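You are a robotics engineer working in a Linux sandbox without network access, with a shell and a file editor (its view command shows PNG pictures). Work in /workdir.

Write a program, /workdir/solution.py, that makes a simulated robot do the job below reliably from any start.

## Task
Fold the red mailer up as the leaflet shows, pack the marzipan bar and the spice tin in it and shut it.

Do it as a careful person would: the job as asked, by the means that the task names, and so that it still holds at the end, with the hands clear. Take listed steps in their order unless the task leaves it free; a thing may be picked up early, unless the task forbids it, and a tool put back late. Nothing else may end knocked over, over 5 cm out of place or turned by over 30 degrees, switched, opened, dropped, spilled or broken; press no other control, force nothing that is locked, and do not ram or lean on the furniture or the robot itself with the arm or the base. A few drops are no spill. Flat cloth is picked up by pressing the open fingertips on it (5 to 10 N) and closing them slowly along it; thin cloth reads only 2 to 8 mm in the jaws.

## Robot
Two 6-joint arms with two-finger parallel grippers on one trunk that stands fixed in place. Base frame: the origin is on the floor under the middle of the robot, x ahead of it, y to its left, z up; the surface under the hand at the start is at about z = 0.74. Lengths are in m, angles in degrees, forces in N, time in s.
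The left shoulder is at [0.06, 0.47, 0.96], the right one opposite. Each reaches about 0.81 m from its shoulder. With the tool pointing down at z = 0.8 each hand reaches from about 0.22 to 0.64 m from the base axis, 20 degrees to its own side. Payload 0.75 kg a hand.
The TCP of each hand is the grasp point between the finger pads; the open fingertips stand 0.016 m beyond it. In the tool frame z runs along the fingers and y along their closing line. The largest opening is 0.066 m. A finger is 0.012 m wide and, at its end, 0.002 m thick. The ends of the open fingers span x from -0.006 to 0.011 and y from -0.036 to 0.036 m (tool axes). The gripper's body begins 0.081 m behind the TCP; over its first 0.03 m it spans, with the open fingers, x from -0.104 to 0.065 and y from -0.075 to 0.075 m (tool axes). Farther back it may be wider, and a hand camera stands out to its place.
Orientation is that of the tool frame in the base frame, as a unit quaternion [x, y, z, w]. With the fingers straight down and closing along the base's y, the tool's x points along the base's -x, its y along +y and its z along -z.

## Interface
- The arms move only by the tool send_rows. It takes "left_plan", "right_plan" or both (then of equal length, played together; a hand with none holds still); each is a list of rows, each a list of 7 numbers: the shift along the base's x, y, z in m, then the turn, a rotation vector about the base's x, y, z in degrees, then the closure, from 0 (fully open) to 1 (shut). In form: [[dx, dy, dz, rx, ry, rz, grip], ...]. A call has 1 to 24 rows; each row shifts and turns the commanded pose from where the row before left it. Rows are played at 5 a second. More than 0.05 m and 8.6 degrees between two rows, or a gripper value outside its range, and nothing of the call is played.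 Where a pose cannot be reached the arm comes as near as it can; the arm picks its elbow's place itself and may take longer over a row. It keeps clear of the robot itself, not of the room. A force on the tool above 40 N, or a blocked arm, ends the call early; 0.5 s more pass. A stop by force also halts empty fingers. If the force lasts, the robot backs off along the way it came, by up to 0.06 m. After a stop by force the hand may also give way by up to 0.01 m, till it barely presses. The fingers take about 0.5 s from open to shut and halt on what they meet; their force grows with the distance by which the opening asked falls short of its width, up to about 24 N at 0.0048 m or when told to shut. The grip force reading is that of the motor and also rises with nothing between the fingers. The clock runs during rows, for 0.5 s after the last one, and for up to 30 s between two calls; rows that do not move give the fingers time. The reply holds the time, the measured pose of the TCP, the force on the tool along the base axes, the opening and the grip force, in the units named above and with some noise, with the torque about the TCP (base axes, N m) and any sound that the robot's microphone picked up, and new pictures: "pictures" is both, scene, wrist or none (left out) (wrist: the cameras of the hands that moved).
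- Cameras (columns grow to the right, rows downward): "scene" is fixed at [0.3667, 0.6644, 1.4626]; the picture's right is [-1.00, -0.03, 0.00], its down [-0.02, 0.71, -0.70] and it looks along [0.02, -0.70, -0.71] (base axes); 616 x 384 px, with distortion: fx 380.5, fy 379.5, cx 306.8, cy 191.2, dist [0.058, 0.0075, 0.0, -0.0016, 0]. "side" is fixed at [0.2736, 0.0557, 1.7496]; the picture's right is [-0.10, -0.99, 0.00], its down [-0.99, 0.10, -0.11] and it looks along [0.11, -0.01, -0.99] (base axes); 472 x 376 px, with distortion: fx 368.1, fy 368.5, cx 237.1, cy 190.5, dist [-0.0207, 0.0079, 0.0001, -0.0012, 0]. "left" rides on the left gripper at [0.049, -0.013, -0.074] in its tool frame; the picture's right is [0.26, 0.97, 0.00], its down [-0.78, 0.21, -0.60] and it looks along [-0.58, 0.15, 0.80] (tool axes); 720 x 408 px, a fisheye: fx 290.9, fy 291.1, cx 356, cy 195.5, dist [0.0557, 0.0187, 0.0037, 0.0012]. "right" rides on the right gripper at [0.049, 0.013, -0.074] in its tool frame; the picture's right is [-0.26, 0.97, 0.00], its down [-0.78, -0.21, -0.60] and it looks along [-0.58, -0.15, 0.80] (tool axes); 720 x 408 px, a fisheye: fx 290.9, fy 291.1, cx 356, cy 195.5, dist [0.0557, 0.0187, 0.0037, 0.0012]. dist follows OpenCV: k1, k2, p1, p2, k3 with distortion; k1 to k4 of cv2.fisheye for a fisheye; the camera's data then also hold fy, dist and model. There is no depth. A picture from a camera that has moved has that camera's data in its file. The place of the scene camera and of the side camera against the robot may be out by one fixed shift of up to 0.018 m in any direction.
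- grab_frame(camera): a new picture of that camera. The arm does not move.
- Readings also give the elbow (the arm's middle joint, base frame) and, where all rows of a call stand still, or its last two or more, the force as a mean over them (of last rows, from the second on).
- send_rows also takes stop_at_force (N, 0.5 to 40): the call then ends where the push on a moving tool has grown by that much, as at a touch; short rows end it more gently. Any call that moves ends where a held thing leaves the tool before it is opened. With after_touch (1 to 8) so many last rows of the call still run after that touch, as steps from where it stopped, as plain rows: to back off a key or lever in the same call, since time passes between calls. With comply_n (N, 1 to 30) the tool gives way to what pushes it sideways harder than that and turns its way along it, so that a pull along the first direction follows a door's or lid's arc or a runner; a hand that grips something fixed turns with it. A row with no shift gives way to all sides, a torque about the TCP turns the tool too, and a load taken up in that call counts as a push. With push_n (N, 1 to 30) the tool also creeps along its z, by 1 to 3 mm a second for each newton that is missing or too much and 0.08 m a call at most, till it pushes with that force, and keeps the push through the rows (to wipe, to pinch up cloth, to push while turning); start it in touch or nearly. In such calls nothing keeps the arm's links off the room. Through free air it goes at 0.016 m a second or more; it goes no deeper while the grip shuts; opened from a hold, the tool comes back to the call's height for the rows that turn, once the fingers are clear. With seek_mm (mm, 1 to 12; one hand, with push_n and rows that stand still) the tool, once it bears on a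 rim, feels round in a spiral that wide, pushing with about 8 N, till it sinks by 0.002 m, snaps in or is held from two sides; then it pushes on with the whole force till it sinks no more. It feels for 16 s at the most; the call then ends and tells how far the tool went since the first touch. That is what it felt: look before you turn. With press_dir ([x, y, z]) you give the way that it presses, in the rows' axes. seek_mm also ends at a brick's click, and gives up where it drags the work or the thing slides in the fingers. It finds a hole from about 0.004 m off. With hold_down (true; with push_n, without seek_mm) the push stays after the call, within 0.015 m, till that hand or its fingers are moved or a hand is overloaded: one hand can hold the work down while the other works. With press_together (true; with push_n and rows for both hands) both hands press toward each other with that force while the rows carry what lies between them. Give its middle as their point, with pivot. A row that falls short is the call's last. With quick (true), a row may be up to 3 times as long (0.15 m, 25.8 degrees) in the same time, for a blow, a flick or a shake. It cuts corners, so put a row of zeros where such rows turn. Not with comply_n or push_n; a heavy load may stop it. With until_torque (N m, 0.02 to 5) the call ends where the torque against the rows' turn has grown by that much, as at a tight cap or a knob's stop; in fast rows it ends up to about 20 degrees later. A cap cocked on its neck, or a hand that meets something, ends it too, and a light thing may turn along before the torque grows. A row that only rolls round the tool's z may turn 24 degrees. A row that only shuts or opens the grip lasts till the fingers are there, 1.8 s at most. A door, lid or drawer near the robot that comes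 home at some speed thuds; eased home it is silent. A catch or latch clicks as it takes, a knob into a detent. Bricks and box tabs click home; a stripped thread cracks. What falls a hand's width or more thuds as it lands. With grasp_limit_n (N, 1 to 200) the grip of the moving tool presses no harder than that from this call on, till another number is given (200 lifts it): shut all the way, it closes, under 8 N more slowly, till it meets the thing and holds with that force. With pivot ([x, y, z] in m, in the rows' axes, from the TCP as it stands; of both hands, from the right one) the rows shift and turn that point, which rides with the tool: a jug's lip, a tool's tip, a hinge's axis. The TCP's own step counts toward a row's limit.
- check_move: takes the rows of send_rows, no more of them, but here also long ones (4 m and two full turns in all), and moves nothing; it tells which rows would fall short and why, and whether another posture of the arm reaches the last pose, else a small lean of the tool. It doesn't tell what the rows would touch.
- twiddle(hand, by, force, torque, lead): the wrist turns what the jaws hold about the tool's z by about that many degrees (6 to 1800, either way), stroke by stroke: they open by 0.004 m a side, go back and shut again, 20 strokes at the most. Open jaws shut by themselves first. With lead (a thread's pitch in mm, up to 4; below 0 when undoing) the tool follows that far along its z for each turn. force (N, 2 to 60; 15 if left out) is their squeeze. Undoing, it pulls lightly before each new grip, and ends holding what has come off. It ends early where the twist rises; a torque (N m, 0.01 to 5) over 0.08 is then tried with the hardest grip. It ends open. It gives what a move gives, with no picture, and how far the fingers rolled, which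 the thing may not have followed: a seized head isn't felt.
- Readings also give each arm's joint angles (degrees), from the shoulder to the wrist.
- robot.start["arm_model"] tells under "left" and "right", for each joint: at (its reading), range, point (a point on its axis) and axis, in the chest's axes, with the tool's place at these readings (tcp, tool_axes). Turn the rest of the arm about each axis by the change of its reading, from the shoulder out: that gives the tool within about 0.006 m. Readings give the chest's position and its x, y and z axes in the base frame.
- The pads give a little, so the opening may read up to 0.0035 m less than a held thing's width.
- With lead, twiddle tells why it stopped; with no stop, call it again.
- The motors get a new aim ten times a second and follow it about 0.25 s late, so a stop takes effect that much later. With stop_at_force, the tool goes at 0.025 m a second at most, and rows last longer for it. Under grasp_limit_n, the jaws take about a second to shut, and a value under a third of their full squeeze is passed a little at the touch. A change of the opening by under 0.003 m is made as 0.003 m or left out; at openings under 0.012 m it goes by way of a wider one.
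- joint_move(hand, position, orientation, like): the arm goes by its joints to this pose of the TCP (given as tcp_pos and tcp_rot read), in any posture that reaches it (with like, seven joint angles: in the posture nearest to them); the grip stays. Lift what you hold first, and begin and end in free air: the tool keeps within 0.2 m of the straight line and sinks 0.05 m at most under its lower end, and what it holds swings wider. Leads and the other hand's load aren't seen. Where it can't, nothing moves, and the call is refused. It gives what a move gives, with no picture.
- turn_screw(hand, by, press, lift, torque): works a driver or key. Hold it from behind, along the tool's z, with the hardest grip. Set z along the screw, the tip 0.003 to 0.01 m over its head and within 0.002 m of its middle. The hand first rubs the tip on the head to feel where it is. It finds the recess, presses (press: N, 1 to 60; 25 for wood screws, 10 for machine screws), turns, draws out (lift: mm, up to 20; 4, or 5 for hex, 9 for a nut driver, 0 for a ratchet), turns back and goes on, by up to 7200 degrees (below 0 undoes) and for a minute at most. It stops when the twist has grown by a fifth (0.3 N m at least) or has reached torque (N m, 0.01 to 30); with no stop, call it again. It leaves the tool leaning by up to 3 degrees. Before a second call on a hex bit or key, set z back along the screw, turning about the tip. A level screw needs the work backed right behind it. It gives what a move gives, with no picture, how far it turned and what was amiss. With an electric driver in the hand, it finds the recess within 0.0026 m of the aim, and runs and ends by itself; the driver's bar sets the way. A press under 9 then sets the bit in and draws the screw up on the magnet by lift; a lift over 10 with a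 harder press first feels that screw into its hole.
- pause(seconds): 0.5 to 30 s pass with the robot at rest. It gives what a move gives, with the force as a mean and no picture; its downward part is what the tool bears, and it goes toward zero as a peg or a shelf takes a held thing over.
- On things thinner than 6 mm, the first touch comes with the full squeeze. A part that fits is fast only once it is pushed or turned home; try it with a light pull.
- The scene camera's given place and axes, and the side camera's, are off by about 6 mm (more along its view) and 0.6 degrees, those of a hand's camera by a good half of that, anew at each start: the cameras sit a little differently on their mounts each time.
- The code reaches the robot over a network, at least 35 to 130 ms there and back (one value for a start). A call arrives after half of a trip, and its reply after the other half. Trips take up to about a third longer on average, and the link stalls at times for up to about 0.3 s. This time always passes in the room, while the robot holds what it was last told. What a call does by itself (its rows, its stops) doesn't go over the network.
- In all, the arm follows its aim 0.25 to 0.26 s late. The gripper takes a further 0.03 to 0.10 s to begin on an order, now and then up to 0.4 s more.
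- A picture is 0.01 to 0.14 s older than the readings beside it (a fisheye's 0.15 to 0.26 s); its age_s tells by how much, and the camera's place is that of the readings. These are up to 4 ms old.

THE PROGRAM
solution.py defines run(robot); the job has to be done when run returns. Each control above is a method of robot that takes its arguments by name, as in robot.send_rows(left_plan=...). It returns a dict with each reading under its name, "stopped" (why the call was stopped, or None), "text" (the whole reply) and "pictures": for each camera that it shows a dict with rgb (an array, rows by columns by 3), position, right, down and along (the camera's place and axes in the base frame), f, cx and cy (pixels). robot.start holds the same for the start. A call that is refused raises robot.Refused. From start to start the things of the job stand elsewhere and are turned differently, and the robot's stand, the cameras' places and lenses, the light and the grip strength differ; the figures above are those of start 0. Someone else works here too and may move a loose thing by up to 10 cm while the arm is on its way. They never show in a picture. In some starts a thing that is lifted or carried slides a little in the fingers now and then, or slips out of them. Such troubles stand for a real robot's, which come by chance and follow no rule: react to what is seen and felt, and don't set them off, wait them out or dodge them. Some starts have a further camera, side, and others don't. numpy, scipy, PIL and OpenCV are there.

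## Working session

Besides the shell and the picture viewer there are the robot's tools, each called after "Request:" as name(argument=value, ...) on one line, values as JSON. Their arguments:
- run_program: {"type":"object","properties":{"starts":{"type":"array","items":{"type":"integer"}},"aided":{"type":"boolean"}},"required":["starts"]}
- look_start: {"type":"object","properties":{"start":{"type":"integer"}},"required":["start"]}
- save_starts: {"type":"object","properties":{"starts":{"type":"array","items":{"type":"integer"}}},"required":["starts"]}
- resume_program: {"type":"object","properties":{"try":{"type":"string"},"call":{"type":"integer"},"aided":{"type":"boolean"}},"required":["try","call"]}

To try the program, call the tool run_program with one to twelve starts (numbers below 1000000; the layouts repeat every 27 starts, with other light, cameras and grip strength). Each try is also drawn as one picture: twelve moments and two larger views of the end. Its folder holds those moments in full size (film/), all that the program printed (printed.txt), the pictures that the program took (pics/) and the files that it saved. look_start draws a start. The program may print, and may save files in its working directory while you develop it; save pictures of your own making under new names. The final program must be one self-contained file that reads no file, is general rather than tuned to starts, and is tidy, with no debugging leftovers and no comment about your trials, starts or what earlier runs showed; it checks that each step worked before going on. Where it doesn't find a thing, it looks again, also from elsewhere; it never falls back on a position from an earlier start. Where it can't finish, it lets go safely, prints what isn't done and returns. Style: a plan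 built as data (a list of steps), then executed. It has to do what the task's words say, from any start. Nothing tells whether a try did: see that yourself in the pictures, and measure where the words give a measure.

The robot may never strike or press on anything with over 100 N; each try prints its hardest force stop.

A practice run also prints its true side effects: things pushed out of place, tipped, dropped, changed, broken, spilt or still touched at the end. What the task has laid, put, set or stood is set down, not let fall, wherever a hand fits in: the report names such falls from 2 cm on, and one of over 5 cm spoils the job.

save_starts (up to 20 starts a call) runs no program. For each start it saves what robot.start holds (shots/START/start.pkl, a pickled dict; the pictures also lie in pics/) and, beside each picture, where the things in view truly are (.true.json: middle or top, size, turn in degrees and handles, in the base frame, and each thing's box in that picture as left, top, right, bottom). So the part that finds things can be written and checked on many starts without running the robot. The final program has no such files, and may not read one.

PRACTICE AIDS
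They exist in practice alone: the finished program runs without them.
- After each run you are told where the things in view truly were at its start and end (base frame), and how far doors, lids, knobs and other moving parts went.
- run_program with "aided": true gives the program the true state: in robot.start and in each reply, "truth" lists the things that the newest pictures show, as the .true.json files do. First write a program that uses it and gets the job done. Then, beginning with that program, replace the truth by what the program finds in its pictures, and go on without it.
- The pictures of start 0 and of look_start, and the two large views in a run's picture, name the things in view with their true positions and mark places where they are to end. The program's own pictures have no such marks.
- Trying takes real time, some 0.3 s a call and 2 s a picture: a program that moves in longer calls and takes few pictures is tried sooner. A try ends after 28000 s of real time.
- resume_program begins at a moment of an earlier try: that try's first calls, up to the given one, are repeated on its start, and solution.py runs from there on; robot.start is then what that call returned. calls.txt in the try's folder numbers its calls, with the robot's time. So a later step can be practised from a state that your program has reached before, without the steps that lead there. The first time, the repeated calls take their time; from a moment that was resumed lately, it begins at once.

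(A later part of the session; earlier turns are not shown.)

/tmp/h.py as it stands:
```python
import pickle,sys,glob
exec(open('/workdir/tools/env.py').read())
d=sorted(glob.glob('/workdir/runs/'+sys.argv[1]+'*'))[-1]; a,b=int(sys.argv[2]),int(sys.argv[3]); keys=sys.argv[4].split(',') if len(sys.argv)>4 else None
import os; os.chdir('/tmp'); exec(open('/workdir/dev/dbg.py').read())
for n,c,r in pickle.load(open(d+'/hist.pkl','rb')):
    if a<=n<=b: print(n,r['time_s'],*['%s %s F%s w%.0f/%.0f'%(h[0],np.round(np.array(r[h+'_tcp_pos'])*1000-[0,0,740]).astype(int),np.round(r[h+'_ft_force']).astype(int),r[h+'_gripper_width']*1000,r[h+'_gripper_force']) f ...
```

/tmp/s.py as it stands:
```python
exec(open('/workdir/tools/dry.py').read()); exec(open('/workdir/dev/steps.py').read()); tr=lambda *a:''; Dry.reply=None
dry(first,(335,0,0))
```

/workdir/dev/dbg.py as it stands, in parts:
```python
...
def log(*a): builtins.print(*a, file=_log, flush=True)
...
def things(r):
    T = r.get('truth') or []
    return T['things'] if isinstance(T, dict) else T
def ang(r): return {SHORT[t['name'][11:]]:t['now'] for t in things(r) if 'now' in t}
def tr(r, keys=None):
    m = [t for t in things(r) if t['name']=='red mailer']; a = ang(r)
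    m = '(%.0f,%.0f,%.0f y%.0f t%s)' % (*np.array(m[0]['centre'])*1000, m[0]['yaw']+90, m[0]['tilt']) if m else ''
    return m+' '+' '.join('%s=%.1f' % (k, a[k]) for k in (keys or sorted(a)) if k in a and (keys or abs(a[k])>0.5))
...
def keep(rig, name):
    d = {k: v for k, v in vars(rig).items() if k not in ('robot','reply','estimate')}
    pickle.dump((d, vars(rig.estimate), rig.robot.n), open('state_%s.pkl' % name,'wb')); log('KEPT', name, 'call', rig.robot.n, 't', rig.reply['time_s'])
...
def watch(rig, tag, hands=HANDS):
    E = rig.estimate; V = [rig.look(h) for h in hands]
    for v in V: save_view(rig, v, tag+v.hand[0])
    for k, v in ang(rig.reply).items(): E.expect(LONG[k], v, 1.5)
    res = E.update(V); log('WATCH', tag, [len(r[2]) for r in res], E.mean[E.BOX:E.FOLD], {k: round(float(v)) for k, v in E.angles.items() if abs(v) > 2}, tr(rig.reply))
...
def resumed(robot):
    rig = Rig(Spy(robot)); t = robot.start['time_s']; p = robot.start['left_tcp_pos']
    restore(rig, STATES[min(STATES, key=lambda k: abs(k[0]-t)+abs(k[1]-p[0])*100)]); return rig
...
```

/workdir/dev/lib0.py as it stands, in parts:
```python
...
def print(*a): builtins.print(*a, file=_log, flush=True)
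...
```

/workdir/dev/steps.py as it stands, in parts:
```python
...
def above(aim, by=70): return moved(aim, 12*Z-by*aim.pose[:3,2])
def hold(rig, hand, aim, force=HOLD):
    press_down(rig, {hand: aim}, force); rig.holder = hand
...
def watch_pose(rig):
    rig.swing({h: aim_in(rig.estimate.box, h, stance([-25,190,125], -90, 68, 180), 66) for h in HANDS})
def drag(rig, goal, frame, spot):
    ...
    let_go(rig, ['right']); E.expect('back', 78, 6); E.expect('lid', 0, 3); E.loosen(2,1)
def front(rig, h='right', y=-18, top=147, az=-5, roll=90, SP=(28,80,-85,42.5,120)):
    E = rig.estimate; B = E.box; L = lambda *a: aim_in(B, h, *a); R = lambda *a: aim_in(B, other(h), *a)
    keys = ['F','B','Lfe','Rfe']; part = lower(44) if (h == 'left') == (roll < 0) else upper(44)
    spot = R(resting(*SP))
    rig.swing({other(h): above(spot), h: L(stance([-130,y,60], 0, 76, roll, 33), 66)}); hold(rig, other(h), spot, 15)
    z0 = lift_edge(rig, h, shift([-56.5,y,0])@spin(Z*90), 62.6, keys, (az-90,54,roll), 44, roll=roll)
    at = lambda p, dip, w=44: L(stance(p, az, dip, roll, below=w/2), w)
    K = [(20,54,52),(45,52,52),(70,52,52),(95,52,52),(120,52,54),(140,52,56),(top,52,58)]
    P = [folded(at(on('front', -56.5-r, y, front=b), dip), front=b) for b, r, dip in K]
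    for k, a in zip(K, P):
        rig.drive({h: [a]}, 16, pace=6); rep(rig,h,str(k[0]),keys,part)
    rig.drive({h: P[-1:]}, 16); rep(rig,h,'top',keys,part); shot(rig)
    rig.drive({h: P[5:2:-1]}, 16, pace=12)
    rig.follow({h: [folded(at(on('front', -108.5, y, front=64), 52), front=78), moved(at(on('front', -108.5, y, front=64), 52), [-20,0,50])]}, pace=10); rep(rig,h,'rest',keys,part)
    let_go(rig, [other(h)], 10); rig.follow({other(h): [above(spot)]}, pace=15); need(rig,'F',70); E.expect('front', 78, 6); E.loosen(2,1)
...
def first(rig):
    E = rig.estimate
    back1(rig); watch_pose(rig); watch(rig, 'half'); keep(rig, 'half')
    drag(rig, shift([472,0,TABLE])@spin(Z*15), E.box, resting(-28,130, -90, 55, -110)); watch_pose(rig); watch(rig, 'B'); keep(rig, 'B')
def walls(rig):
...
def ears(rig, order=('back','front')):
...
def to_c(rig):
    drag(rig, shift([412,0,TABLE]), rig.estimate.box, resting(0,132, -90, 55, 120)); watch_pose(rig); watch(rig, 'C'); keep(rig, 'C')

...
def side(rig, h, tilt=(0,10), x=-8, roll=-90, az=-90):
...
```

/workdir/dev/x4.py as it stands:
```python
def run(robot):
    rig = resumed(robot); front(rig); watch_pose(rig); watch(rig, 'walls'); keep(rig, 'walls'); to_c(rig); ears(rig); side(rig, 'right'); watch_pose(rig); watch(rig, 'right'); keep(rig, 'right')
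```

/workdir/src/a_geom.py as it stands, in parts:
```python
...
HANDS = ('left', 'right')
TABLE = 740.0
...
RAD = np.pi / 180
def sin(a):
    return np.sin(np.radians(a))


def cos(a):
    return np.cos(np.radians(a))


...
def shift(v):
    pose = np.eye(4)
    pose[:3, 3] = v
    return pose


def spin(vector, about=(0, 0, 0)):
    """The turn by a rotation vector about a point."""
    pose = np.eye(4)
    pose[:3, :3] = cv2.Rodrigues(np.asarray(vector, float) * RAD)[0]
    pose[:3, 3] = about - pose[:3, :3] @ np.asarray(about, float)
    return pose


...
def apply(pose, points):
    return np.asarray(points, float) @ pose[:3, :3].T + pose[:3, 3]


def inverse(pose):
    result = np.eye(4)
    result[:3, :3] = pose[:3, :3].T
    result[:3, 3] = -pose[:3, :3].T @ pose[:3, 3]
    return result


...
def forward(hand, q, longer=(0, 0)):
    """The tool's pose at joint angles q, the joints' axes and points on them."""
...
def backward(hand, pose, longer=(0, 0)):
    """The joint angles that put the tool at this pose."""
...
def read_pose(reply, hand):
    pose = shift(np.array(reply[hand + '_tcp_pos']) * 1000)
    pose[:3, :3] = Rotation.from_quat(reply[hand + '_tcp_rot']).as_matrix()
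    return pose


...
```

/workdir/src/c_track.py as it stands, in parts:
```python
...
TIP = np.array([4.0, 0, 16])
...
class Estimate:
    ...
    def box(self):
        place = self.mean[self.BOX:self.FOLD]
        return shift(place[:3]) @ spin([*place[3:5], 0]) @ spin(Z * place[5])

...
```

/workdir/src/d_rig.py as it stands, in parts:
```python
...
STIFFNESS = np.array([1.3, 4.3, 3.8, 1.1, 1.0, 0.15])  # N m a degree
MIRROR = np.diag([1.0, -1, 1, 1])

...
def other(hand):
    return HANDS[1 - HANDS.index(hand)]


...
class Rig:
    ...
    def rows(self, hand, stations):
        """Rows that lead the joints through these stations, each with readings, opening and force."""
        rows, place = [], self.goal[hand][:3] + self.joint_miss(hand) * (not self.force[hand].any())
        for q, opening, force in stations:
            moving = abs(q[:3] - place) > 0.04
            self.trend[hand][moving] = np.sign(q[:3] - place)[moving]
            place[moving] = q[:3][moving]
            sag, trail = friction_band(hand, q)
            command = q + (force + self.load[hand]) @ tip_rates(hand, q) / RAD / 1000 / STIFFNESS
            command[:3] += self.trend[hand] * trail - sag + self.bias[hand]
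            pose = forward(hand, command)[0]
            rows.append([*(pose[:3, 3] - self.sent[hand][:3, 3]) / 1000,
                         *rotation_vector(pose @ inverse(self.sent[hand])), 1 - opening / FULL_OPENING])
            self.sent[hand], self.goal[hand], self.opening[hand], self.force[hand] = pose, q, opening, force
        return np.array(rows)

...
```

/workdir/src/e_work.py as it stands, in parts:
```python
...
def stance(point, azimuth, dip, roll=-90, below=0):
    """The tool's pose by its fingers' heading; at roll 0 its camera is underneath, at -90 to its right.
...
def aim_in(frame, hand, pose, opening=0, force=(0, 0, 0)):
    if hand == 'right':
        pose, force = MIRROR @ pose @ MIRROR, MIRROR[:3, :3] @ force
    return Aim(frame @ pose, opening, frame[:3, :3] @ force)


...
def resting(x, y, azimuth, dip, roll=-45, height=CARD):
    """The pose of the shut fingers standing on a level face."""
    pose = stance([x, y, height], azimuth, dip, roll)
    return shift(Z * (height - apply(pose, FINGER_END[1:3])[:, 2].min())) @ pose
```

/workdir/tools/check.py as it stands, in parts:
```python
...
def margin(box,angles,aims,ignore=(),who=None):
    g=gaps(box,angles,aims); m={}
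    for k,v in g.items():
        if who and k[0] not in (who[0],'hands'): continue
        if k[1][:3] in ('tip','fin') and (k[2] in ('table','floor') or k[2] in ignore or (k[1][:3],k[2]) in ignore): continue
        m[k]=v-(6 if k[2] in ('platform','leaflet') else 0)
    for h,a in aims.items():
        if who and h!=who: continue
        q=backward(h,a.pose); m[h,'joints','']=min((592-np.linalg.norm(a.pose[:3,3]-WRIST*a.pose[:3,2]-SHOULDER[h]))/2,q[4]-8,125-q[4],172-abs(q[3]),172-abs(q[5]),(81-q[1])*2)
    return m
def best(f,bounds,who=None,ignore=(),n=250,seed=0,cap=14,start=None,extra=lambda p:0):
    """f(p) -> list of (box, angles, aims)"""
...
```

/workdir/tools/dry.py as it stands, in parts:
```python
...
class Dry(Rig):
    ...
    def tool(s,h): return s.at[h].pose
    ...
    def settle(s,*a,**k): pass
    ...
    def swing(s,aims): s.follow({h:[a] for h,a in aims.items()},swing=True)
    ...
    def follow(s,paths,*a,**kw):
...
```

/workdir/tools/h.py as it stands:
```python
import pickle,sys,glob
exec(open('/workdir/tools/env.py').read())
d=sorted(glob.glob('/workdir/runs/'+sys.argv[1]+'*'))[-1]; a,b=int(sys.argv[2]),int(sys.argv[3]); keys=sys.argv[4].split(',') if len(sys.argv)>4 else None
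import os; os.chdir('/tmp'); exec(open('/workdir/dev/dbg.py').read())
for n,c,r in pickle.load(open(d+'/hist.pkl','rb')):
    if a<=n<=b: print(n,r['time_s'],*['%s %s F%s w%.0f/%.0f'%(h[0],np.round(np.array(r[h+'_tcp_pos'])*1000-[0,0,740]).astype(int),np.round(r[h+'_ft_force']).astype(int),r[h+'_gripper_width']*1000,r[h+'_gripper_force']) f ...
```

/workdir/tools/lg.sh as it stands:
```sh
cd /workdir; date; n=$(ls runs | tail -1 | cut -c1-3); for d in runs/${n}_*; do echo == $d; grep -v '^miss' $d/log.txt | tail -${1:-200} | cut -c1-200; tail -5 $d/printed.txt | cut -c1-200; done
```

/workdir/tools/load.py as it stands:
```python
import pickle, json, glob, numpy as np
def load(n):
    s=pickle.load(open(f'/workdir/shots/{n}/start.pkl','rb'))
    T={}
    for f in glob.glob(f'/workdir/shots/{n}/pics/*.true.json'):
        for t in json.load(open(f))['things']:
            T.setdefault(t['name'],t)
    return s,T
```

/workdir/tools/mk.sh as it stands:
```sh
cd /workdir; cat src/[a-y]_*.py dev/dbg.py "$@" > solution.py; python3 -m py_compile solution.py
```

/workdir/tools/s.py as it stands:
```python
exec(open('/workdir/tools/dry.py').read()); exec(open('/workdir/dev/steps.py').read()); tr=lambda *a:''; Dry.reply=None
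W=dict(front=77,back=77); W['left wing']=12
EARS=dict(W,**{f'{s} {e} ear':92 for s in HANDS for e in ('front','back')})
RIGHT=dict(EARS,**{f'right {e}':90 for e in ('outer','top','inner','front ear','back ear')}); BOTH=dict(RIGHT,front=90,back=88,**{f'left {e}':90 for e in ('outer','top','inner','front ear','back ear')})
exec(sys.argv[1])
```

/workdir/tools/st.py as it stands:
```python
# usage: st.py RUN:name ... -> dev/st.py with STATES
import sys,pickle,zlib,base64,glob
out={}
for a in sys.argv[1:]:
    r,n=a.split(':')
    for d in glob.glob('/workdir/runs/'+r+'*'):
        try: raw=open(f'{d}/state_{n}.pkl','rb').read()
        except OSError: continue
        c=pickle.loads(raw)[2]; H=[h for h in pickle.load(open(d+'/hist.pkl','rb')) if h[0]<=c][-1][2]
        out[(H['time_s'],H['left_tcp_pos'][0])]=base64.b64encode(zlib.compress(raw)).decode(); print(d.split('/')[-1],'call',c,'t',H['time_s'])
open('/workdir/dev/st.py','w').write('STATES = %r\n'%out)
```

Request:
resume_program(try="021_start5", call=114, aided=true)

```text
start 5: the program crashed; ended at 295 s after 64 calls; force stops 0; side effects: gift mailer is still touched; picture: runs/023_start5/film.png
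truly, at the start (base frame, m): red mailer middle [0.318, -0.026, 0.741], turned -97.0 degrees; marzipan bar middle [0.429, 0.366, 0.749], turned -18.0 degrees; red mailer inside top [0.322, -0.026, 0.743], turned -97.0 degrees; spice tin middle [0.493, -0.297, 0.749], turned 163.0 degrees; red mailer left wall top middle [0.337, 0.138, 0.741], turned to 0.0 degrees (shut 90.0, open 0.0); red mailer left outer wall middle [0.333, 0.103, 0.741], turned to -0.0 degrees (shut 90.0, open 0.0); red mailer left inner wall middle [0.341, 0.172, 0.741], turned to 0.0 degrees (shut 90.0, open 0.0); red mailer left front ear middle [0.246, 0.104, 0.741], turned to -0.0 degrees (shut 90.0, open 0.0); red mailer left back ear middle [0.418, 0.083, 0.741], turned to 0.0 degrees (shut 90.0, open 0.0); red mailer front wall middle [0.231, -0.015, 0.741], turned to 0.0 degrees (shut 90.0, open 0.0); red mailer back wall middle [0.405, -0.036, 0.741], turned to -0.0 degrees (shut 90.0, open 0.0); red mailer left lid wing middle [0.504, 0.063, 0.741], turned to 0.0 degrees (shut 90.0, open 0.0); red mailer right outer wall middle [0.302, -0.155, 0.741], turned to -0.0 degrees (shut 90.0, open 0.0); red mailer right wall top middle [0.298, -0.189, 0.741], turned to 0.0 degrees (shut 90.0, open 0.0); red mailer right inner wall middle [0.294, -0.223, 0.741], turned to 0.0 degrees (shut 90.0, open 0.0); red mailer right back ear middle [0.389, -0.155, 0.741], turned to 0.0 degrees (shut 90.0, open 0.0)
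truly, at the end (base frame, m): red mailer middle [0.475, 0.003, 0.741], turned -71.0 degrees; marzipan bar middle [0.429, 0.366, 0.749], turned -18.0 degrees; red mailer inside top [0.479, 0.004, 0.743], turned -71.0 degrees; spice tin middle [0.493, -0.297, 0.749], turned 163.0 degrees; red mailer left outer wall middle [0.433, 0.126, 0.742], turned to 0.1 degrees (shut 90.0, open 0.0); red mailer left back ear middle [0.498, 0.138, 0.77], turned to -4.5 degrees (shut 90.0, open 0.0); red mailer left wall top middle [0.422, 0.159, 0.742], turned to 0.3 degrees (shut 90.0, open 0.0); red mailer front wall middle [0.392, -0.026, 0.742], turned to 0.0 degrees (shut 90.0, open 0.0); red mailer back wall middle [0.535, 0.024, 0.772], turned to 76.9 degrees (shut 90.0, open 0.0); red mailer left front ear middle [0.354, 0.088, 0.742], turned to 0.0 degrees (shut 90.0, open 0.0); red mailer left inner wall middle [0.411, 0.191, 0.742], turned to -0.0 degrees (shut 90.0, open 0.0); red mailer left lid wing middle [0.513, 0.132, 0.858], turned to 14.3 degrees (shut 90.0, open 0.0); red mailer lid middle [0.554, 0.03, 0.856], turned to -0.0 degrees (shut 90.0, open 0.0); red mailer right front ear middle [0.432, -0.139, 0.742], turned to 0.1 degrees (shut 90.0, open 0.0); red mailer right outer wall middle [0.517, -0.12, 0.742], turned to 0.0 degrees (shut 90.0, open 0.0); red mailer right back ear middle [0.576, -0.089, 0.77], turned to -4.5 degrees (shut 90.0, open 0.0)
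truly, parts that move: red mailer left wall top turns from 90 (shut) to 0 (open) degrees: 0 at the start, 0 to 0.4 on the way, 0.3 at the end; red mailer left outer wall turns from 90 (shut) to 0 (open) degrees: -0 at the start, -0 to 0.1 on the way, 0.1 at the end; red mailer left inner wall turns from 90 (shut) to 0 (open) degrees: 0 at the start, 0 to 0 on the way, -0 at the end; red mailer left front ear turns from 90 (shut) to 0 (open) degrees: -0 at the start, -0 to -0 on the way, 0 at the end; red mailer left back ear turns from 90 (shut) to 0 (open) degrees: 0 at the start, -4.6 to 0 on the way, -4.5 at the end; red mailer front wall turns from 90 (shut) to 0 (open) degrees: 0 at the start, 0 to 0.3 on the way, 0 at the end; red mailer back wall turns from 90 (shut) to 0 (open) degrees: -0 at the start, -0 to 78.5 on the way, 76.9 at the end; red mailer left lid wing turns from 90 (shut) to 0 (open) degrees: 0 at the start, 0 to 14.4 on the way, 14.3 at the end
Traceback (most recent call last):
  File "solution.py", line 898, in run
    rig = resumed(robot); front(rig); watch_pose(rig); watch(rig, 'walls'); keep(rig, 'walls'); to_c(rig); ears(rig); side(rig, 'right'); watch_pose(rig); watch(rig, 'right'); keep(rig, 'right')
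                          ~~~~~^^^^^
  File "solution.py", line 821, in front
    z0 = lift_edge(rig, h, shift([-56.5,y,0])@spin(Z*90), 62.6, keys, (az-90,54,roll), 44, roll=roll)
  File "solution.py", line 779, in lift_edge
    raise Trouble('edge')
<run_path>.Trouble: edge
```

```bash
cd /workdir && bash tools/lg.sh
```

```text
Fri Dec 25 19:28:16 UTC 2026
== runs/023_start5
down [-0.1 66.2 -0.5]
seat [2.5 61.2 -0.5] (465,3,741 y14 t0) F=-0.0 B=78.4 Lfe=0.0 Rfe=0.1
arc [12.7 31.8 39.0] r -10.5 a 51.2 (468,2,741 y16 t0) F=-0.0 B=78.0 Lfe=0.0 Rfe=0.1
off [-0.3 66.0 4.3] (468,2,741 y16 t0) F=-0.0 B=78.0 Lfe=0.0 Rfe=0.1
under [-0.1 53.4 2.8] (468,2,741 y16 t0) F=-0.0 B=78.0 Lfe=0.0 Rfe=0.1
down [-1.2 64.6 -0.3]
seat [2.1 58.6 0.0] (469,2,741 y16 t0) F=-0.0 B=77.8 Lfe=0.0 Rfe=0.1
arc [13.2 28.9 37.2] r -11.2 a 52.4 (472,2,741 y18 t0) F=0.0 B=77.4 Lfe=0.0 Rfe=0.1
off [0.2 63.9 3.8] (472,2,741 y18 t0) F=0.0 B=77.4 Lfe=0.0 Rfe=0.1
under [-0.6 51.5 2.7] (472,2,741 y18 t0) F=-0.0 B=77.4 Lfe=0.0 Rfe=0.1
down [0.4 66.2 -0.5]
seat [6.8 55.6 0.1] (473,2,741 y18 t0) F=-0.0 B=77.3 Lfe=0.0 Rfe=0.1
arc [16.9 28.7 34.6] r -10.2 a 50.7 (473,2,741 y19 t0) F=0.0 B=77.3 Lfe=0.0 Rfe=0.1
off [-0.5 60.3 3.1] (473,2,741 y19 t0) F=0.0 B=77.3 Lfe=0.0 Rfe=0.1
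under [-3.7 52.1 2.6] (474,3,741 y18 t0) F=-0.0 B=77.1 Lfe=0.0 Rfe=0.1
down [1.0 66.4 -0.3]
seat [9.3 53.6 0.1] (474,3,741 y19 t0) F=-0.0 B=77.0 Lfe=0.0 Rfe=0.1
arc [20.8 28.7 32.6] r -9.9 a 48.9 (475,3,741 y19 t0) F=0.3 B=76.9 Lfe=0.0 Rfe=0.1
off [-1.1 57.8 6.4] (475,3,741 y19 t0) F=0.3 B=76.9 Lfe=0.0 Rfe=0.1
under [-0.4 46.8 2.7] (475,3,741 y19 t0) F=-0.0 B=76.9 Lfe=0.0 Rfe=0.1
  File "solution.py", line 821, in front
    z0 = lift_edge(rig, h, shift([-56.5,y,0])@spin(Z*90), 62.6, keys, (az-90,54,roll), 44, roll=roll)
  File "solution.py", line 779, in lift_edge
    raise Trouble('edge')
<run_path>.Trouble: edge
```

```bash
cd /workdir && for b in "(465,3,14)" "(470,20,14)" "(470,10,20)"; do echo $b; python3 tools/s.py "dry(lambda r: front(r,'left'),$b,dict(back=77))"; done; python3 tools/h.py 023 115 124 F,B
```

```text
(465,3,14)
l:reach 588..597 1-27 39/147-41/140
r:eye/Rwi 1..3 2-47
l:fing/front -1..-1 34/45
hands:/ -1..-1 39/147-40/147
(470,20,14)
r:eye/Rwi 1..3 2-47
l:fing/front -1..-1 34/45
hands:/ -1..-1 39/147-40/147
(470,10,20)
l:reach 588..606 1-27 37/120-43/95
l:shoulder 78..85 1-27 30-33/20 38/140-42/120
r:eye/Rwi 1..3 2-47
l:fing/front -1..-1 34/45
hands:/ -1..-1 39/147-40/147
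115 191.9 l [441 144 85] F[-1 1 4] w0/24 r [375 -21 83] F[-6 -8 2] w66/0 (465,3,742 y14 t0) F=-0.0 B=78.5
116 193.3 l [456 151 78] F[1 0 3] w0/24 r [355 0 79] F[-6 -12 2] w66/0 (465,3,742 y14 t0) F=-0.0 B=78.5
117 196.9 l [473 101 19] F[-2 3 23] w0/24 r [355 0 79] F[-4 -8 2] w66/0 (465,3,741 y14 t0) F=0.0 B=78.4
118 197.9 l [473 101 19] F[-3 3 23] w0/24 r [358 -1 66] F[0 2 4] w66/0 (465,3,741 y14 t0) F=0.0 B=78.4
119 199.3 l [473 101 19] F[-3 3 23] w0/23 r [364 3 31] F[-2 -2 4] w66/0 (465,3,741 y14 t0) F=0.0 B=78.4
120 200.5 l [473 101 19] F[-3 3 23] w0/23 r [364 -1 27] F[0 -2 2] w66/0 (465,3,741 y14 t0) F=0.0 B=78.4
121 201.5 l [473 101 19] F[-3 3 22] w0/23 r [365 1 30] F[1 2 -7] w66/0 (465,3,741 y14 t0) F=0.0 B=78.4
122 202.7 l [473 101 19] F[-2 3 22] w0/24 r [366 1 23] F[-2 -4 5] w66/0 (465,3,741 y14 t0) F=0.0 B=78.4
123 204.5 l [471 100 20] F[8 2 21] w0/23 r [371 0 23] F[-20 -19 10] w66/0 (465,3,741 y14 t0) F=-0.0 B=78.4
124 208.3 l [471 99 19] F[0 1 21] w0/23 r [402 -3 63] F[-9 -13 2] w66/0 (468,2,741 y16 t0) F=-0.0 B=78.0
```

```bash
cd /workdir && python3 - <<'E'
s=open('dev/steps.py').read()
s=s.replace("def front(rig, h='right', y=-18,","def front(rig, h='left', y=-18,")
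s=s.replace("keys, (az-90,54,roll), 44, roll=roll)","keys, (az-90,54,roll), 44, roll=roll, push=8.5)")
s=s.replace("drag(rig, shift([472,0,TABLE])@spin(Z*15)","drag(rig, shift([470,20,TABLE])@spin(Z*13)")
open('dev/steps.py','w').write(s)
open('dev/x4.py','w').write("""def run(robot):
    rig = resumed(robot)
    drag(rig, shift([470,20,TABLE])@spin(Z*13), rig.estimate.box, resting(0,132, -90, 55, 120)); watch_pose(rig); watch(rig, 'B2'); keep(rig, 'B2')
    front(rig); watch_pose(rig); watch(rig, 'walls'); keep(rig, 'walls'); to_c(rig); ears(rig); side(rig, 'right'); watch_pose(rig); watch(rig, 'right'); keep(rig, 'right')
""")
E
python3 tools/s.py "dry(back2,(470,20,13),dict(back=48)); dry(front,(470,20,13),dict(back=77)); print('drag');dry(lambda r: drag(r, shift([470,20,TABLE])@spin(Z*13), r.estimate.box, resting(0,132, -90, 55, 120)),(465,3,14),dict(back=77))";  bash tools/mk.sh dev/st.py dev/steps.py dev/x4.py
```

```text
l:fing/lid 0..0 11/54 19/54-29
l:fing/Lwi -1..-1 11/54 19/54-29
l:base/Lwi 2..2 11/54 19/54-29
r:rail/tuck -1..-1 35/151-36/151
r:eye/Rwi 1..3 2-47
l:fing/front -1..-1 34/45
hands:/ -1..-1 39/147-40/147
drag
```

Request:
resume_program(try="021_start5", call=114, aided=true)

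```text
start 5: the program crashed; ended at 333 s after 96 calls; force stops 0; side effects: none; picture: runs/024_start5/film.png
truly, at the start (base frame, m): red mailer middle [0.318, -0.026, 0.741], turned -97.0 degrees; marzipan bar middle [0.429, 0.366, 0.749], turned -18.0 degrees; red mailer inside top [0.322, -0.026, 0.743], turned -97.0 degrees; spice tin middle [0.493, -0.297, 0.749], turned 163.0 degrees; red mailer left wall top middle [0.337, 0.138, 0.741], turned to 0.0 degrees (shut 90.0, open 0.0); red mailer left outer wall middle [0.333, 0.103, 0.741], turned to -0.0 degrees (shut 90.0, open 0.0); red mailer left inner wall middle [0.341, 0.172, 0.741], turned to 0.0 degrees (shut 90.0, open 0.0); red mailer left front ear middle [0.246, 0.104, 0.741], turned to -0.0 degrees (shut 90.0, open 0.0); red mailer left back ear middle [0.418, 0.083, 0.741], turned to 0.0 degrees (shut 90.0, open 0.0); red mailer front wall middle [0.231, -0.015, 0.741], turned to 0.0 degrees (shut 90.0, open 0.0); red mailer back wall middle [0.405, -0.036, 0.741], turned to -0.0 degrees (shut 90.0, open 0.0); red mailer left lid wing middle [0.504, 0.063, 0.741], turned to 0.0 degrees (shut 90.0, open 0.0); red mailer right outer wall middle [0.302, -0.155, 0.741], turned to -0.0 degrees (shut 90.0, open 0.0); red mailer right wall top middle [0.298, -0.189, 0.741], turned to 0.0 degrees (shut 90.0, open 0.0); red mailer right inner wall middle [0.294, -0.223, 0.741], turned to 0.0 degrees (shut 90.0, open 0.0); red mailer right back ear middle [0.389, -0.155, 0.741], turned to 0.0 degrees (shut 90.0, open 0.0)
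truly, at the end (base frame, m): red mailer middle [0.48, 0.025, 0.741], turned -78.0 degrees; marzipan bar middle [0.429, 0.366, 0.749], turned -18.0 degrees; red mailer inside top [0.484, 0.026, 0.743], turned -78.0 degrees; spice tin middle [0.493, -0.297, 0.749], turned 163.0 degrees; red mailer right back ear middle [0.57, -0.078, 0.77], turned to -4.5 degrees (shut 90.0, open 0.0); red mailer right wall top middle [0.516, -0.136, 0.742], turned to 0.5 degrees (shut 90.0, open 0.0); red mailer right outer wall middle [0.508, -0.102, 0.742], turned to 0.2 degrees (shut 90.0, open 0.0); red mailer right inner wall middle [0.523, -0.169, 0.742], turned to -0.0 degrees (shut 90.0, open 0.0); red mailer right lid wing middle [0.585, -0.064, 0.857], turned to 0.2 degrees (shut 90.0, open 0.0); red mailer right front ear middle [0.421, -0.11, 0.742], turned to 0.1 degrees (shut 90.0, open 0.0); red mailer front wall middle [0.394, 0.007, 0.742], turned to 0.0 degrees (shut 90.0, open 0.0); red mailer back wall middle [0.542, 0.039, 0.772], turned to 76.8 degrees (shut 90.0, open 0.0); red mailer lid middle [0.562, 0.043, 0.856], turned to -0.0 degrees (shut 90.0, open 0.0); red mailer left front ear middle [0.37, 0.124, 0.742], turned to 0.0 degrees (shut 90.0, open 0.0); red mailer tuck flap middle [0.58, 0.048, 0.937], turned to -0.2 degrees (shut 90.0, open 0.0); red mailer left lid wing middle [0.533, 0.149, 0.858], turned to 14.3 degrees (shut 90.0, open 0.0)
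truly, parts that move: red mailer left wall top turns from 90 (shut) to 0 (open) degrees: 0 at the start, 0 to 0.4 on the way, 0.3 at the end; red mailer left outer wall turns from 90 (shut) to 0 (open) degrees: -0 at the start, -0 to 0.1 on the way, 0 at the end; red mailer left inner wall turns from 90 (shut) to 0 (open) degrees: 0 at the start, 0 to 0 on the way, -0 at the end; red mailer left front ear turns from 90 (shut) to 0 (open) degrees: -0 at the start, -0 to -0 on the way, 0 at the end; red mailer left back ear turns from 90 (shut) to 0 (open) degrees: 0 at the start, -4.6 to 0 on the way, -4.5 at the end; red mailer front wall turns from 90 (shut) to 0 (open) degrees: 0 at the start, 0 to 0 on the way, 0 at the end; red mailer back wall turns from 90 (shut) to 0 (open) degrees: -0 at the start, -0 to 77.5 on the way, 76.8 at the end; red mailer left lid wing turns from 90 (shut) to 0 (open) degrees: 0 at the start, 0 to 14.4 on the way, 14.3 at the end
ABORT F=0.0
```

```bash
cd /workdir && bash tools/lg.sh
```

```text
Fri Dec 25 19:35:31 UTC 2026
== runs/024_start5
drag l tip [5.4 146.8 4.6] miss [-6.1 -3.4 0.4] F [6 -8 2] L [2 4 0] (471,17,741 y16 t0) 
drag r tip [10.4 -120.6 4.5] miss [3.3 -6.9 0.3] F [-7 -9 17] L [2 4 0] (471,17,741 y16 t0) 
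WATCH B2 [73, 86] [470.2 17.5 740.0 -0.0 0.0 15.4] {'back': 80, 'left back ear': -5, 'left wing': 14, 'right back ear': -5} (471,19,741 y16 t0) Lbe=-4.6 Lw=14.4 Rbe=-4.6 Rt=0.6
KEPT B2 call 122 t 198.9
down [0.7 66.7 -0.9]
seat [-0.0 63.4 -1.3] (471,19,741 y16 t0) F=0.0 B=77.4 Lfe=0.0 Rfe=0.1
arc [12.1 16.9 33.8] r -24.8 a 64.1 (473,21,741 y14 t0) F=0.0 B=77.2 Lfe=0.0 Rfe=0.1
off [-1.8 68.5 6.0] (474,21,741 y14 t0) F=0.0 B=77.2 Lfe=0.0 Rfe=0.1
under [-0.6 58.1 2.2] (474,21,741 y14 t0) F=-0.0 B=77.2 Lfe=0.0 Rfe=0.1
down [-1.0 65.9 0.1]
seat [0.2 60.8 -1.1] (474,21,741 y14 t0) F=-0.0 B=77.2 Lfe=0.0 Rfe=0.1
arc [10.6 14.6 36.8] r -21.3 a 68.4 (475,22,741 y13 t0) F=0.0 B=77.1 Lfe=0.0 Rfe=0.1
off [1.3 65.5 4.5] (475,23,741 y14 t0) F=0.0 B=77.1 Lfe=0.0 Rfe=0.1
under [-1.4 54.7 2.4] (476,23,741 y14 t0) F=-0.0 B=77.1 Lfe=0.0 Rfe=0.1
down [-1.2 66.5 -1.0]
seat [0.1 58.3 -1.0] (477,23,741 y13 t0) F=0.0 B=76.9 Lfe=0.0 Rfe=0.1
arc [9.7 13.4 34.5] r -20.4 a 69.3 (478,24,741 y12 t0) F=0.0 B=76.8 Lfe=0.0 Rfe=0.1
off [0.2 63.9 3.6] (479,24,741 y12 t0) F=0.0 B=76.8 Lfe=0.0 Rfe=0.1
under [-2.2 52.4 2.3] (479,25,741 y12 t0) F=-0.0 B=76.8 Lfe=0.0 Rfe=0.1
down [-1.2 67.0 1.6]
seat [14.0 11.2 4.6] (479,25,741 y12 t0) F=0.0 B=76.8 Lfe=0.0 Rfe=0.1
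arc [24.2 -20.7 10.8] r 11.5 a 155.9 (479,25,741 y12 t0) F=0.0 B=76.8 Lfe=0.0 Rfe=0.1
off [0.2 16.4 6.0] (479,25,741 y12 t0) F=0.0 B=76.8 Lfe=0.0 Rfe=0.1
under [-2.1 4.9 2.8] (479,25,741 y12 t0) F=0.0 B=76.8 Lfe=0.0 Rfe=0.1
20 l tip [-107.8 -18.1 18.5] miss [0.3 -0.1 -0.5] F [8 -18 -8] L [0 1 0] (479,25,741 y12 t0) F=0.0 B=76.8 Lfe=0.0 Rfe=0.1
45 l tip [-94.1 -17.4 37.3] miss [0.5 0.6 -0.2] F [8 -18 -8] L [-1 2 0] (479,25,741 y12 t0) F=0.0 B=76.8 Lfe=0.0 Rfe=0.1
70 l tip [-76.0 -19.0 51.5] miss [-0.1 -0.9 1.3] F [0 0 -6] L [-1 2 -1] (480,25,741 y12 t0) F=0.0 B=76.8 Lfe=0.0 Rfe=0.1
95 l tip [-53.0 -17.3 53.1] miss [0.7 0.8 -0.7] F [-8 15 3] L [0 1 0] (480,25,741 y12 t0) F=0.0 B=76.8 Lfe=0.0 Rfe=0.1
120 l tip [-32.7 -18.8 46.3] miss [-0.7 -0.8 -1.2] F [-10 16 2] L [-1 1 0] (480,25,741 y12 t0) F=0.0 B=76.8 Lfe=0.0 Rfe=0.1
140 l tip [-18.1 -19.5 36.8] miss [-0.4 -1.5 0.6] F [-11 17 2] L [0 1 0] (480,25,741 y12 t0) F=0.0 B=76.8 Rfe=0.1
147 l tip [-12.3 -17.7 31.3] miss [1.6 0.5 0.0] F [-12 18 2] L [-1 1 0] (480,25,741 y12 t0) F=0.0 B=76.8 Rfe=0.1
top l tip [-13.5 -18.4 32.9] miss [0.4 -0.3 1.6] F [8 -10 -6] L [-1 1 0] (480,25,741 y12 t0) F=0.0 B=76.8 Rfe=0.1
rest l tip [-99.3 -15.2 99.3] miss [0.7 -2.3 1.5] F [8 -18 -5] L [0 0 0] (480,25,741 y12 t0) F=0.0 B=76.8 Lfe=0.0 Rfe=0.1
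ABORT F=0.0
```

```bash
cd /workdir && cat > dev/x5.py <<'E'
def true_box(rig):
    E = rig.estimate; m = [t for t in things(rig.reply) if t['name']=='red mailer'][0]
    return np.array([m['centre'][0]*1000, m['centre'][1]*1000, m['yaw']+90])
def run(robot):
    rig = resumed(robot); E = rig.estimate; h = 'left'
    spot = aim_in(E.box, 'right', resting(28,70,-85,42.5,120))
    rig.swing({'right': above(spot)}); t0 = true_box(rig); e0 = E.mean[[E.BOX,E.BOX+1,E.BOX+5]].copy()
    hold(rig, 'right', spot, 17)
    for dip, push, down in ((76,5,0),(76,8.5,0),(76,13,0),(68,8.5,0),(83,8.5,0),(76,8.5,5)):
        E.mean[[E.BOX,E.BOX+1,E.BOX+5]] = e0+true_box(rig)-t0
        frame = E.box@shift([-56.5,-45,0])@spin(Z*90); width = 62.6
        at = lambda y, z, f=(0,0,0): aim_in(frame, h, stance([0,y,z], -90, dip, 90, 20), 40, f)
        tip = lambda: apply(inverse(frame)@rig.tool(h), TIP-Y*20)
        rig.swing({h: at(width+8, 30)}); rig.follow({h: [at(width+4, 6)]}, pace=10); rig.settle([h])
        rig.follow({h: [at(width+3.5, 0.5), at(width+3.5, 0.5, (0,0,-2))]}, pace=3); z0 = tip()[2]
        rig.follow({h: [at(width, z0, (0,-push,-1))]*3}, pace=1.5)
        if down: rig.follow({h: [at(width, z0, (0,-push,-down))]*2}, pace=1.5)
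        x, r = tip()[:2]; log('VAR', dip, push, down, 'z0 %.1f' % z0, 'seat', tip(), np.round(rig.reply['left_ft_force']), tr(rig.reply, ['F']))
        out = []
        for dz in (0.3, 1, 2, 3, 4.5, 6, 9, 12):
            a = dz/r/RAD
            rig.follow({h: [aim_in(frame, h, stance([x,r*cos(a),z0+dz], -90, dip, 90, 20), 40, (0,-push*cos(a),-push*sin(a)))]}, pace=3)
            t = tip(); out.append('(%.1f %.1f F%.1f)' % (t[1]-r, t[2]-z0, ang(rig.reply).get('F', -99)))
            if t[1]-r < -8: break
        log('   ', *out)
        rig.follow({h: [at(r+3, z0+18), at(r+10, z0+30)]}, pace=6); log('    rest', tr(rig.reply, ['F']))
        if ang(rig.reply).get('F', 0) > 0.5:
            rig.follow({h: [at(r-10, 15), at(r-10, 3), at(r-10, 3, (0,0,-8)), at(r-10, 25)]}, pace=6)
E
python3 tools/st.py 024:B2; bash tools/mk.sh dev/st.py dev/steps.py dev/x5.py
```

```text
024_start5 call 122 t 198.9
```

Request:
resume_program(try="024_start5", call=122, aided=true)

```text
start 5: the program crashed; ended at 253 s after 39 calls; force stops 1, the hardest at 40 N; side effects: none; picture: runs/025_start5/film.png
truly, at the start (base frame, m): red mailer middle [0.318, -0.026, 0.741], turned -97.0 degrees; marzipan bar middle [0.429, 0.366, 0.749], turned -18.0 degrees; red mailer inside top [0.322, -0.026, 0.743], turned -97.0 degrees; spice tin middle [0.493, -0.297, 0.749], turned 163.0 degrees; red mailer left wall top middle [0.337, 0.138, 0.741], turned to 0.0 degrees (shut 90.0, open 0.0); red mailer left outer wall middle [0.333, 0.103, 0.741], turned to -0.0 degrees (shut 90.0, open 0.0); red mailer left inner wall middle [0.341, 0.172, 0.741], turned to 0.0 degrees (shut 90.0, open 0.0); red mailer left front ear middle [0.246, 0.104, 0.741], turned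 to -0.0 degrees (shut 90.0, open 0.0); red mailer left back ear middle [0.418, 0.083, 0.741], turned to 0.0 degrees (shut 90.0, open 0.0); red mailer front wall middle [0.231, -0.015, 0.741], turned to 0.0 degrees (shut 90.0, open 0.0); red mailer back wall middle [0.405, -0.036, 0.741], turned to -0.0 degrees (shut 90.0, open 0.0); red mailer left lid wing middle [0.504, 0.063, 0.741], turned to 0.0 degrees (shut 90.0, open 0.0); red mailer right outer wall middle [0.302, -0.155, 0.741], turned to -0.0 degrees (shut 90.0, open 0.0); red mailer right wall top middle [0.298, -0.189, 0.741], turned to 0.0 degrees (shut 90.0, open 0.0); red mailer right inner wall middle [0.294, -0.223, 0.741], turned to 0.0 degrees (shut 90.0, open 0.0); red mailer right back ear middle [0.389, -0.155, 0.741], turned to 0.0 degrees (shut 90.0, open 0.0)
truly, at the end (base frame, m): red mailer middle [0.471, 0.019, 0.741], turned -74.0 degrees; marzipan bar middle [0.429, 0.366, 0.749], turned -18.0 degrees; red mailer inside top [0.475, 0.02, 0.743], turned -74.0 degrees; spice tin middle [0.493, -0.297, 0.749], turned 163.0 degrees; red mailer front wall middle [0.387, -0.004, 0.742], turned to 0.0 degrees (shut 90.0, open 0.0); red mailer right outer wall middle [0.506, -0.106, 0.742], turned to 0.0 degrees (shut 90.0, open 0.0); red mailer right back ear middle [0.566, -0.079, 0.77], turned to -4.6 degrees (shut 90.0, open 0.0); red mailer right front ear middle [0.42, -0.12, 0.742], turned to 0.1 degrees (shut 90.0, open 0.0); red mailer right wall top middle [0.515, -0.14, 0.742], turned to 0.6 degrees (shut 90.0, open 0.0); red mailer back wall middle [0.532, 0.036, 0.772], turned to 77.3 degrees (shut 90.0, open 0.0); red mailer right inner wall middle [0.525, -0.173, 0.742],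 turned to -0.0 degrees (shut 90.0, open 0.0); red mailer right lid wing middle [0.58, -0.065, 0.857], turned to 0.2 degrees (shut 90.0, open 0.0); red mailer lid middle [0.551, 0.041, 0.857], turned to -0.0 degrees (shut 90.0, open 0.0); red mailer left front ear middle [0.356, 0.112, 0.742], turned to 0.0 degrees (shut 90.0, open 0.0); red mailer left back ear middle [0.502, 0.152, 0.77], turned to -4.6 degrees (shut 90.0, open 0.0); red mailer left outer wall middle [0.436, 0.144, 0.742], turned to 0.1 degrees (shut 90.0, open 0.0)
truly, parts that move: red mailer left wall top turns from 90 (shut) to 0 (open) degrees: 0 at the start, 0 to 0.4 on the way, 0.4 at the end; red mailer left outer wall turns from 90 (shut) to 0 (open) degrees: -0 at the start, -0 to 0.1 on the way, 0.1 at the end; red mailer left inner wall turns from 90 (shut) to 0 (open) degrees: 0 at the start, 0 to 0 on the way, -0 at the end; red mailer left front ear turns from 90 (shut) to 0 (open) degrees: -0 at the start, -0 to -0 on the way, 0 at the end; red mailer left back ear turns from 90 (shut) to 0 (open) degrees: 0 at the start, -4.6 to 0 on the way, -4.6 at the end; red mailer front wall turns from 90 (shut) to 0 (open) degrees: 0 at the start, 0 to 4.6 on the way, 0 at the end; red mailer back wall turns from 90 (shut) to 0 (open) degrees: -0 at the start, -0 to 77.5 on the way, 77.3 at the end; red mailer left lid wing turns from 90 (shut) to 0 (open) degrees: 0 at the start, 0 to 14.4 on the way, 14.4 at the end
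Traceback (most recent call last):
  File "solution.py", line 910, in run
    rig.swing({h: at(width+8, 30)}); rig.follow({h: [at(width+4, 6)]}, pace=10); rig.settle([h])
                                                                                 ~~~~~~~~~~^^^^^
  File "solution.py", line 618, in settle
    self.send({hand: [(self.goal[hand], self.opening[hand], np.zeros(3))] * 2 for hand in off})
    ~~~~~~~~~^^^^^^^^^^^^^^^^^^^^^^^^^^^^^^^^^^^^^^^^^^^^^^^^^^^^^^^^^^^^^^^^^^^^^^^^^^^^^^^^^^
  File "solution.py", line 558, in send
    raise Trouble(f"a move was stopped ({self.reply['stopped']})")
<run_path>.Trouble: a move was stopped (stopped in row 2 (left hand): the force on the tool passed its limit at 40 N (the readings are from after the stop); the commanded pose is now the measured one)
```

```bash
cd /workdir && bash tools/lg.sh
```

```text
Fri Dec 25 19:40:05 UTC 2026
== runs/025_start5
   TEXT left hand out of reach, approached as far as the arm can: row 1 (row 1: joint 2 at its end (1 is at the shoulder); short by 0.01 m and 1.0 degrees)
VAR 76 5 0 z0 -1.2 seat [0.5 63.4 -0.8] [-9.0 6.0 3.0] (471,19,741 y16 t0) F=-0.0
    (-0.0 3.1 F2.4) (0.1 3.4 F2.7) (0.1 3.0 F2.4) (-0.0 4.2 F3.6) (-0.1 4.7 F3.9) (-0.1 5.7 F4.6) (-27.9 14.0 F0.8)
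    rest (471,19,741 y16 t0) F=0.8
   TEXT left hand out of reach, approached as far as the arm can: row 9 (row 9: joint 2 at its end (1 is at the shoulder); short by 0.008 m and 1.0 degrees)
   TEXT left hand out of reach, approached as far as the arm can: row 3 (row 3: joint 2 at its end (1 is at the shoulder); short by 0.008 m and 0.0 degrees)
VAR 76 8.5 0 z0 1.1 seat [3.2 60.1 1.0] [-12.0 8.0 28.0] (471,19,741 y16 t0) F=-0.0
    (0.0 0.1 F-0.0) (0.0 0.2 F-0.0) (-0.0 0.3 F-0.0) (-0.0 0.3 F-0.0) (0.0 0.3 F-0.0) (-0.0 0.5 F-0.0) (-37.2 1.6 F0.0)
    rest (471,19,741 y16 t0) F=0.0
   TEXT stops so far: 1, the hardest at 40 N
   TEXT stopped in row 2 (left hand): the force on the tool passed its limit at 40 N (the readings are from after the stop); the commanded pose is now the measured one
    self.send({hand: [(self.goal[hand], self.opening[hand], np.zeros(3))] * 2 for hand in off})
    ~~~~~~~~~^^^^^^^^^^^^^^^^^^^^^^^^^^^^^^^^^^^^^^^^^^^^^^^^^^^^^^^^^^^^^^^^^^^^^^^^^^^^^^^^^^
  File "solution.py", line 558, in send
    raise Trouble(f"a move was stopped ({self.reply['stopped']})")
<run_path>.Trouble: a move was stopped (stopped in row 2 (left hand): the force on the tool passed its limit at 40 N (the readings are from after the stop); the commanded pose is now the measured one)
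```

```bash
cd /workdir && python3 - <<'E'
exec(open('tools/env.py').read())
s=pickle.load(open('shots/5/start.pkl','rb'))
for h in HANDS:
    print(h, backward(h, read_pose(s,h)), s[h+'_joint angles'] if h+'_joint angles' in s else [k for k in s])
m=s['arm_model']['left']
print({k:(v if k!='joints' else [(j['at'],j['range']) for j in v]) for k,v in m.items()} if isinstance(m,dict) else m)
E
```

```text
left [-51.97  27.76  66.48   0.06  86.58 -51.75] [52.0, 16.6, 0.0, 77.6, 0.0, 86.7, 51.8]
right [50.53 19.46 66.83  0.08 94.51 50.31] [50.5, 8.3, 0.0, 78.0, 0.1, 94.6, 50.2]
{'at': [51.96, 16.56, 0.0, 77.62, -0.01, 86.72, 51.75], 'range': [[-175.0, 175.0], [-104.0, 70.0], [0.0, 0.0], [2.0, 178.0], [-175.0, 175.0], [-105.0, 126.0], [-175.0, 175.0]], 'point': [[0.06, 0.47, -0.048], [0.06, 0.47, 0.0], [0.06, 0.47, 0.0], [0.1479, 0.3577, 0.2706], [0.2708, 0.2006, 0.256], [0.3322, 0.1221, 0.2487], [0.3312, 0.1234, 0.144]], 'axis': [[0.0, 0.0, -1.0], [0.7876, 0.6162, 0.0], [0.0, 0.0, 0.0], [0.7876, 0.6162, 0.0], [-0.6146, 0.7855, 0.0728], [0.7876, 0.6162, 0.0001], [0.0096, -0.0124, 0.9999]], 'slides': [False, False, False, False, False, False, False], 'tcp': [0.3304, 0.1246, 0.049], 'tool_axes': [[-1.0, 0.0027, 0.0089], [0.0028, 0.9999, 0.0124], [-0.0088, 0.0124, -0.9999]]}
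```

```bash
cd /workdir && python3 - <<'E'
s=open('src/d_rig.py').read()
s=s.replace("            pose = forward(hand, command)[0]\n","            command[1] = min(command[1], SHOULDER_END)\n            pose = forward(hand, command)[0]\n")
s=s.replace("MIRROR = np.diag","SHOULDER_END = 80.8\nMIRROR = np.diag")
open('src/d_rig.py','w').write(s)
E
cat > /tmp/o.py <<'E'
B=shift([470,20,TABLE])@spin(Z*13); A=dict(back=77)
for h,y in (('left',22),('right',22),('right',-22)):
  for roll in (90,-90):
    def f(p):
        hd=aim_in(B,other(h),resting(p[0],-y,*p[1:]))
        return [(B,A,{h:aim_in(B,h,stance([-56.5-r*cos(a),y,r*sin(a)+1],0,76,roll,15),30),other(h):hd}) for r,a in ((66,0),(62,45))]
    print(h,y,roll,end=' '); best(f,[(-10,48),(-130,-30),(40,75),(-180,180)],n=200,ignore=('front',))
E
python3 tools/s.py "$(cat /tmp/o.py)"
```

```text
left 22 90 [28, -81, 47, 180] -7.2 -1.4 (0, ('r', 'rail', 'right wing'))
left 22 -90 [18, -67, 54, -151] -4.8 -1.5 (0, ('left', 'joints', ''))
right 22 90 [40, -83, 63, 180] -4.3 -1.2 (0, ('l', 'rail', 'lid'))
right 22 -90 [39, -83, 65, 180] -4.3 -1.2 (0, ('l', 'rail', 'lid'))
right -22 90 [39, -84, 57, 177] -5.9 -1.3 (0, ('l', 'rail', 'lid'))
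right -22 -90 [15, -69, 60, -128] -1.7 2.0 (0, ('l', 'rail', 'lid'))
```

```bash
cd /workdir && sed -i 's/(81-q\[1\])\*2/(78-q[1])*2/' tools/check.py && sed -i 's/q\[1\]>78/q[1]>75/' tools/dry.py && cat > /tmp/o.py <<'E'
A=dict(back=77)
for h,yaw in (('left',13),('left',0),('right',13)):
  for roll in (90,-90):
    def f(p):
        B=shift([p[6],p[5],TABLE])@spin(Z*yaw); y=p[4]
        hd=aim_in(B,other(h),resting(p[0],-y,*p[1:4]))
        return [(B,A,{h:aim_in(B,h,stance([-56.5-r*cos(a),y,r*sin(a)+1],0,76,roll,15),30),other(h):hd}) for r,a in ((66,0),(62,45))]
    print(h,yaw,roll,end=' '); best(f,[(-10,48),(-130,-30),(40,75),(-180,180),(-78,-20),(-70,90),(440,475)],n=260,ignore=('front',))
E
python3 tools/s.py "$(cat /tmp/o.py)"
```

```text
left 13 90 [20, -69, 48, -144, -60, 73, 475] 0.0 3.9 (0, ('r', 'rail', 'right wing'))
left 13 -90 [26, -77, 45, -92, -67, 53, 465] -0.9 1.2 (0, ('left', 'joints', ''))
left 0 90 [35, -69, 45, -91, -57, 30, 468] 1.2 5.3 (0, ('hands', '', ''))
left 0 -90 [26, -61, 48, -133, -32, -3, 474] -0.2 3.3 (0, ('hands', '', ''))
right 13 90 [22, -81, 44, -101, -55, 7, 475] 1.8 8.5 (0, ('hands', '', ''))
right 13 -90 [17, -82, 47, -104, -58, -2, 460] 3.1 7.6 (0, ('hands', '', ''))
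```

```bash
cd /workdir && python3 tools/s.py "
for b in ((468,30,0),(468,35,5),(460,35,0)):
    print(b); dry(back2,b,dict(back=48)); print(' front'); dry(lambda r: front(r,'left',-50,SP=(30,65,-72,45,-91)),b,dict(back=77))"
```

```text
(468, 30, 0)
l:fing/lid 0..0 11/54 19/54-29
l:fing/Lwi -1..-1 11/54 19/54-29
l:base/Lwi 2..2 11/54 19/54-29
r:rail/platform 7..7 22-44
r:rail/tuck -1..-1 35/151-36/151
 front
hands:/ -14..3 10-26 37/120-42/120
l:fing/front -1..-1 34/45
r:eye/Rfrea 2..2 36/95 43/95
r:fing/Rfrea -1..0 38/140-41/140
r:base/Rfrea 0..2 38/140-41/140
(468, 35, 5)
l:fing/lid 0..0 11/54 19/54-29
l:fing/Lwi -1..-1 11/54 19/54-29
l:base/Lwi 2..2 11/54 19/54-29
r:rail/platform 6..6 22-44
r:rail/tuck -1..-1 35/151-36/151
 front
hands:/ -14..3 10-26 37/120-42/120
l:fing/front -1..-1 34/45
r:eye/Rfrea 2..2 36/95 43/95
r:fing/Rfrea -1..0 38/140-41/140
r:base/Rfrea 0..2 38/140-41/140
(460, 35, 0)
l:fing/lid 0..0 11/54 19/54-29
l:fing/Lwi -1..-1 11/54 19/54-29
l:base/Lwi 2..2 11/54 19/54-29
r:rail/platform -1..-1 22-44
r:wris/platform 6..8 24-43
r:rail/tuck -1..-1 35/151-36/151
 front
hands:/ -14..3 10-26 37/120-42/120
l:rail/platform 4..9 28-30
l:fing/front -1..-1 34/45
r:eye/Rfrea 2..2 36/95 43/95
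r:fing/Rfrea -1..0 38/140-41/140
r:base/Rfrea 0..2 38/140-41/140
```

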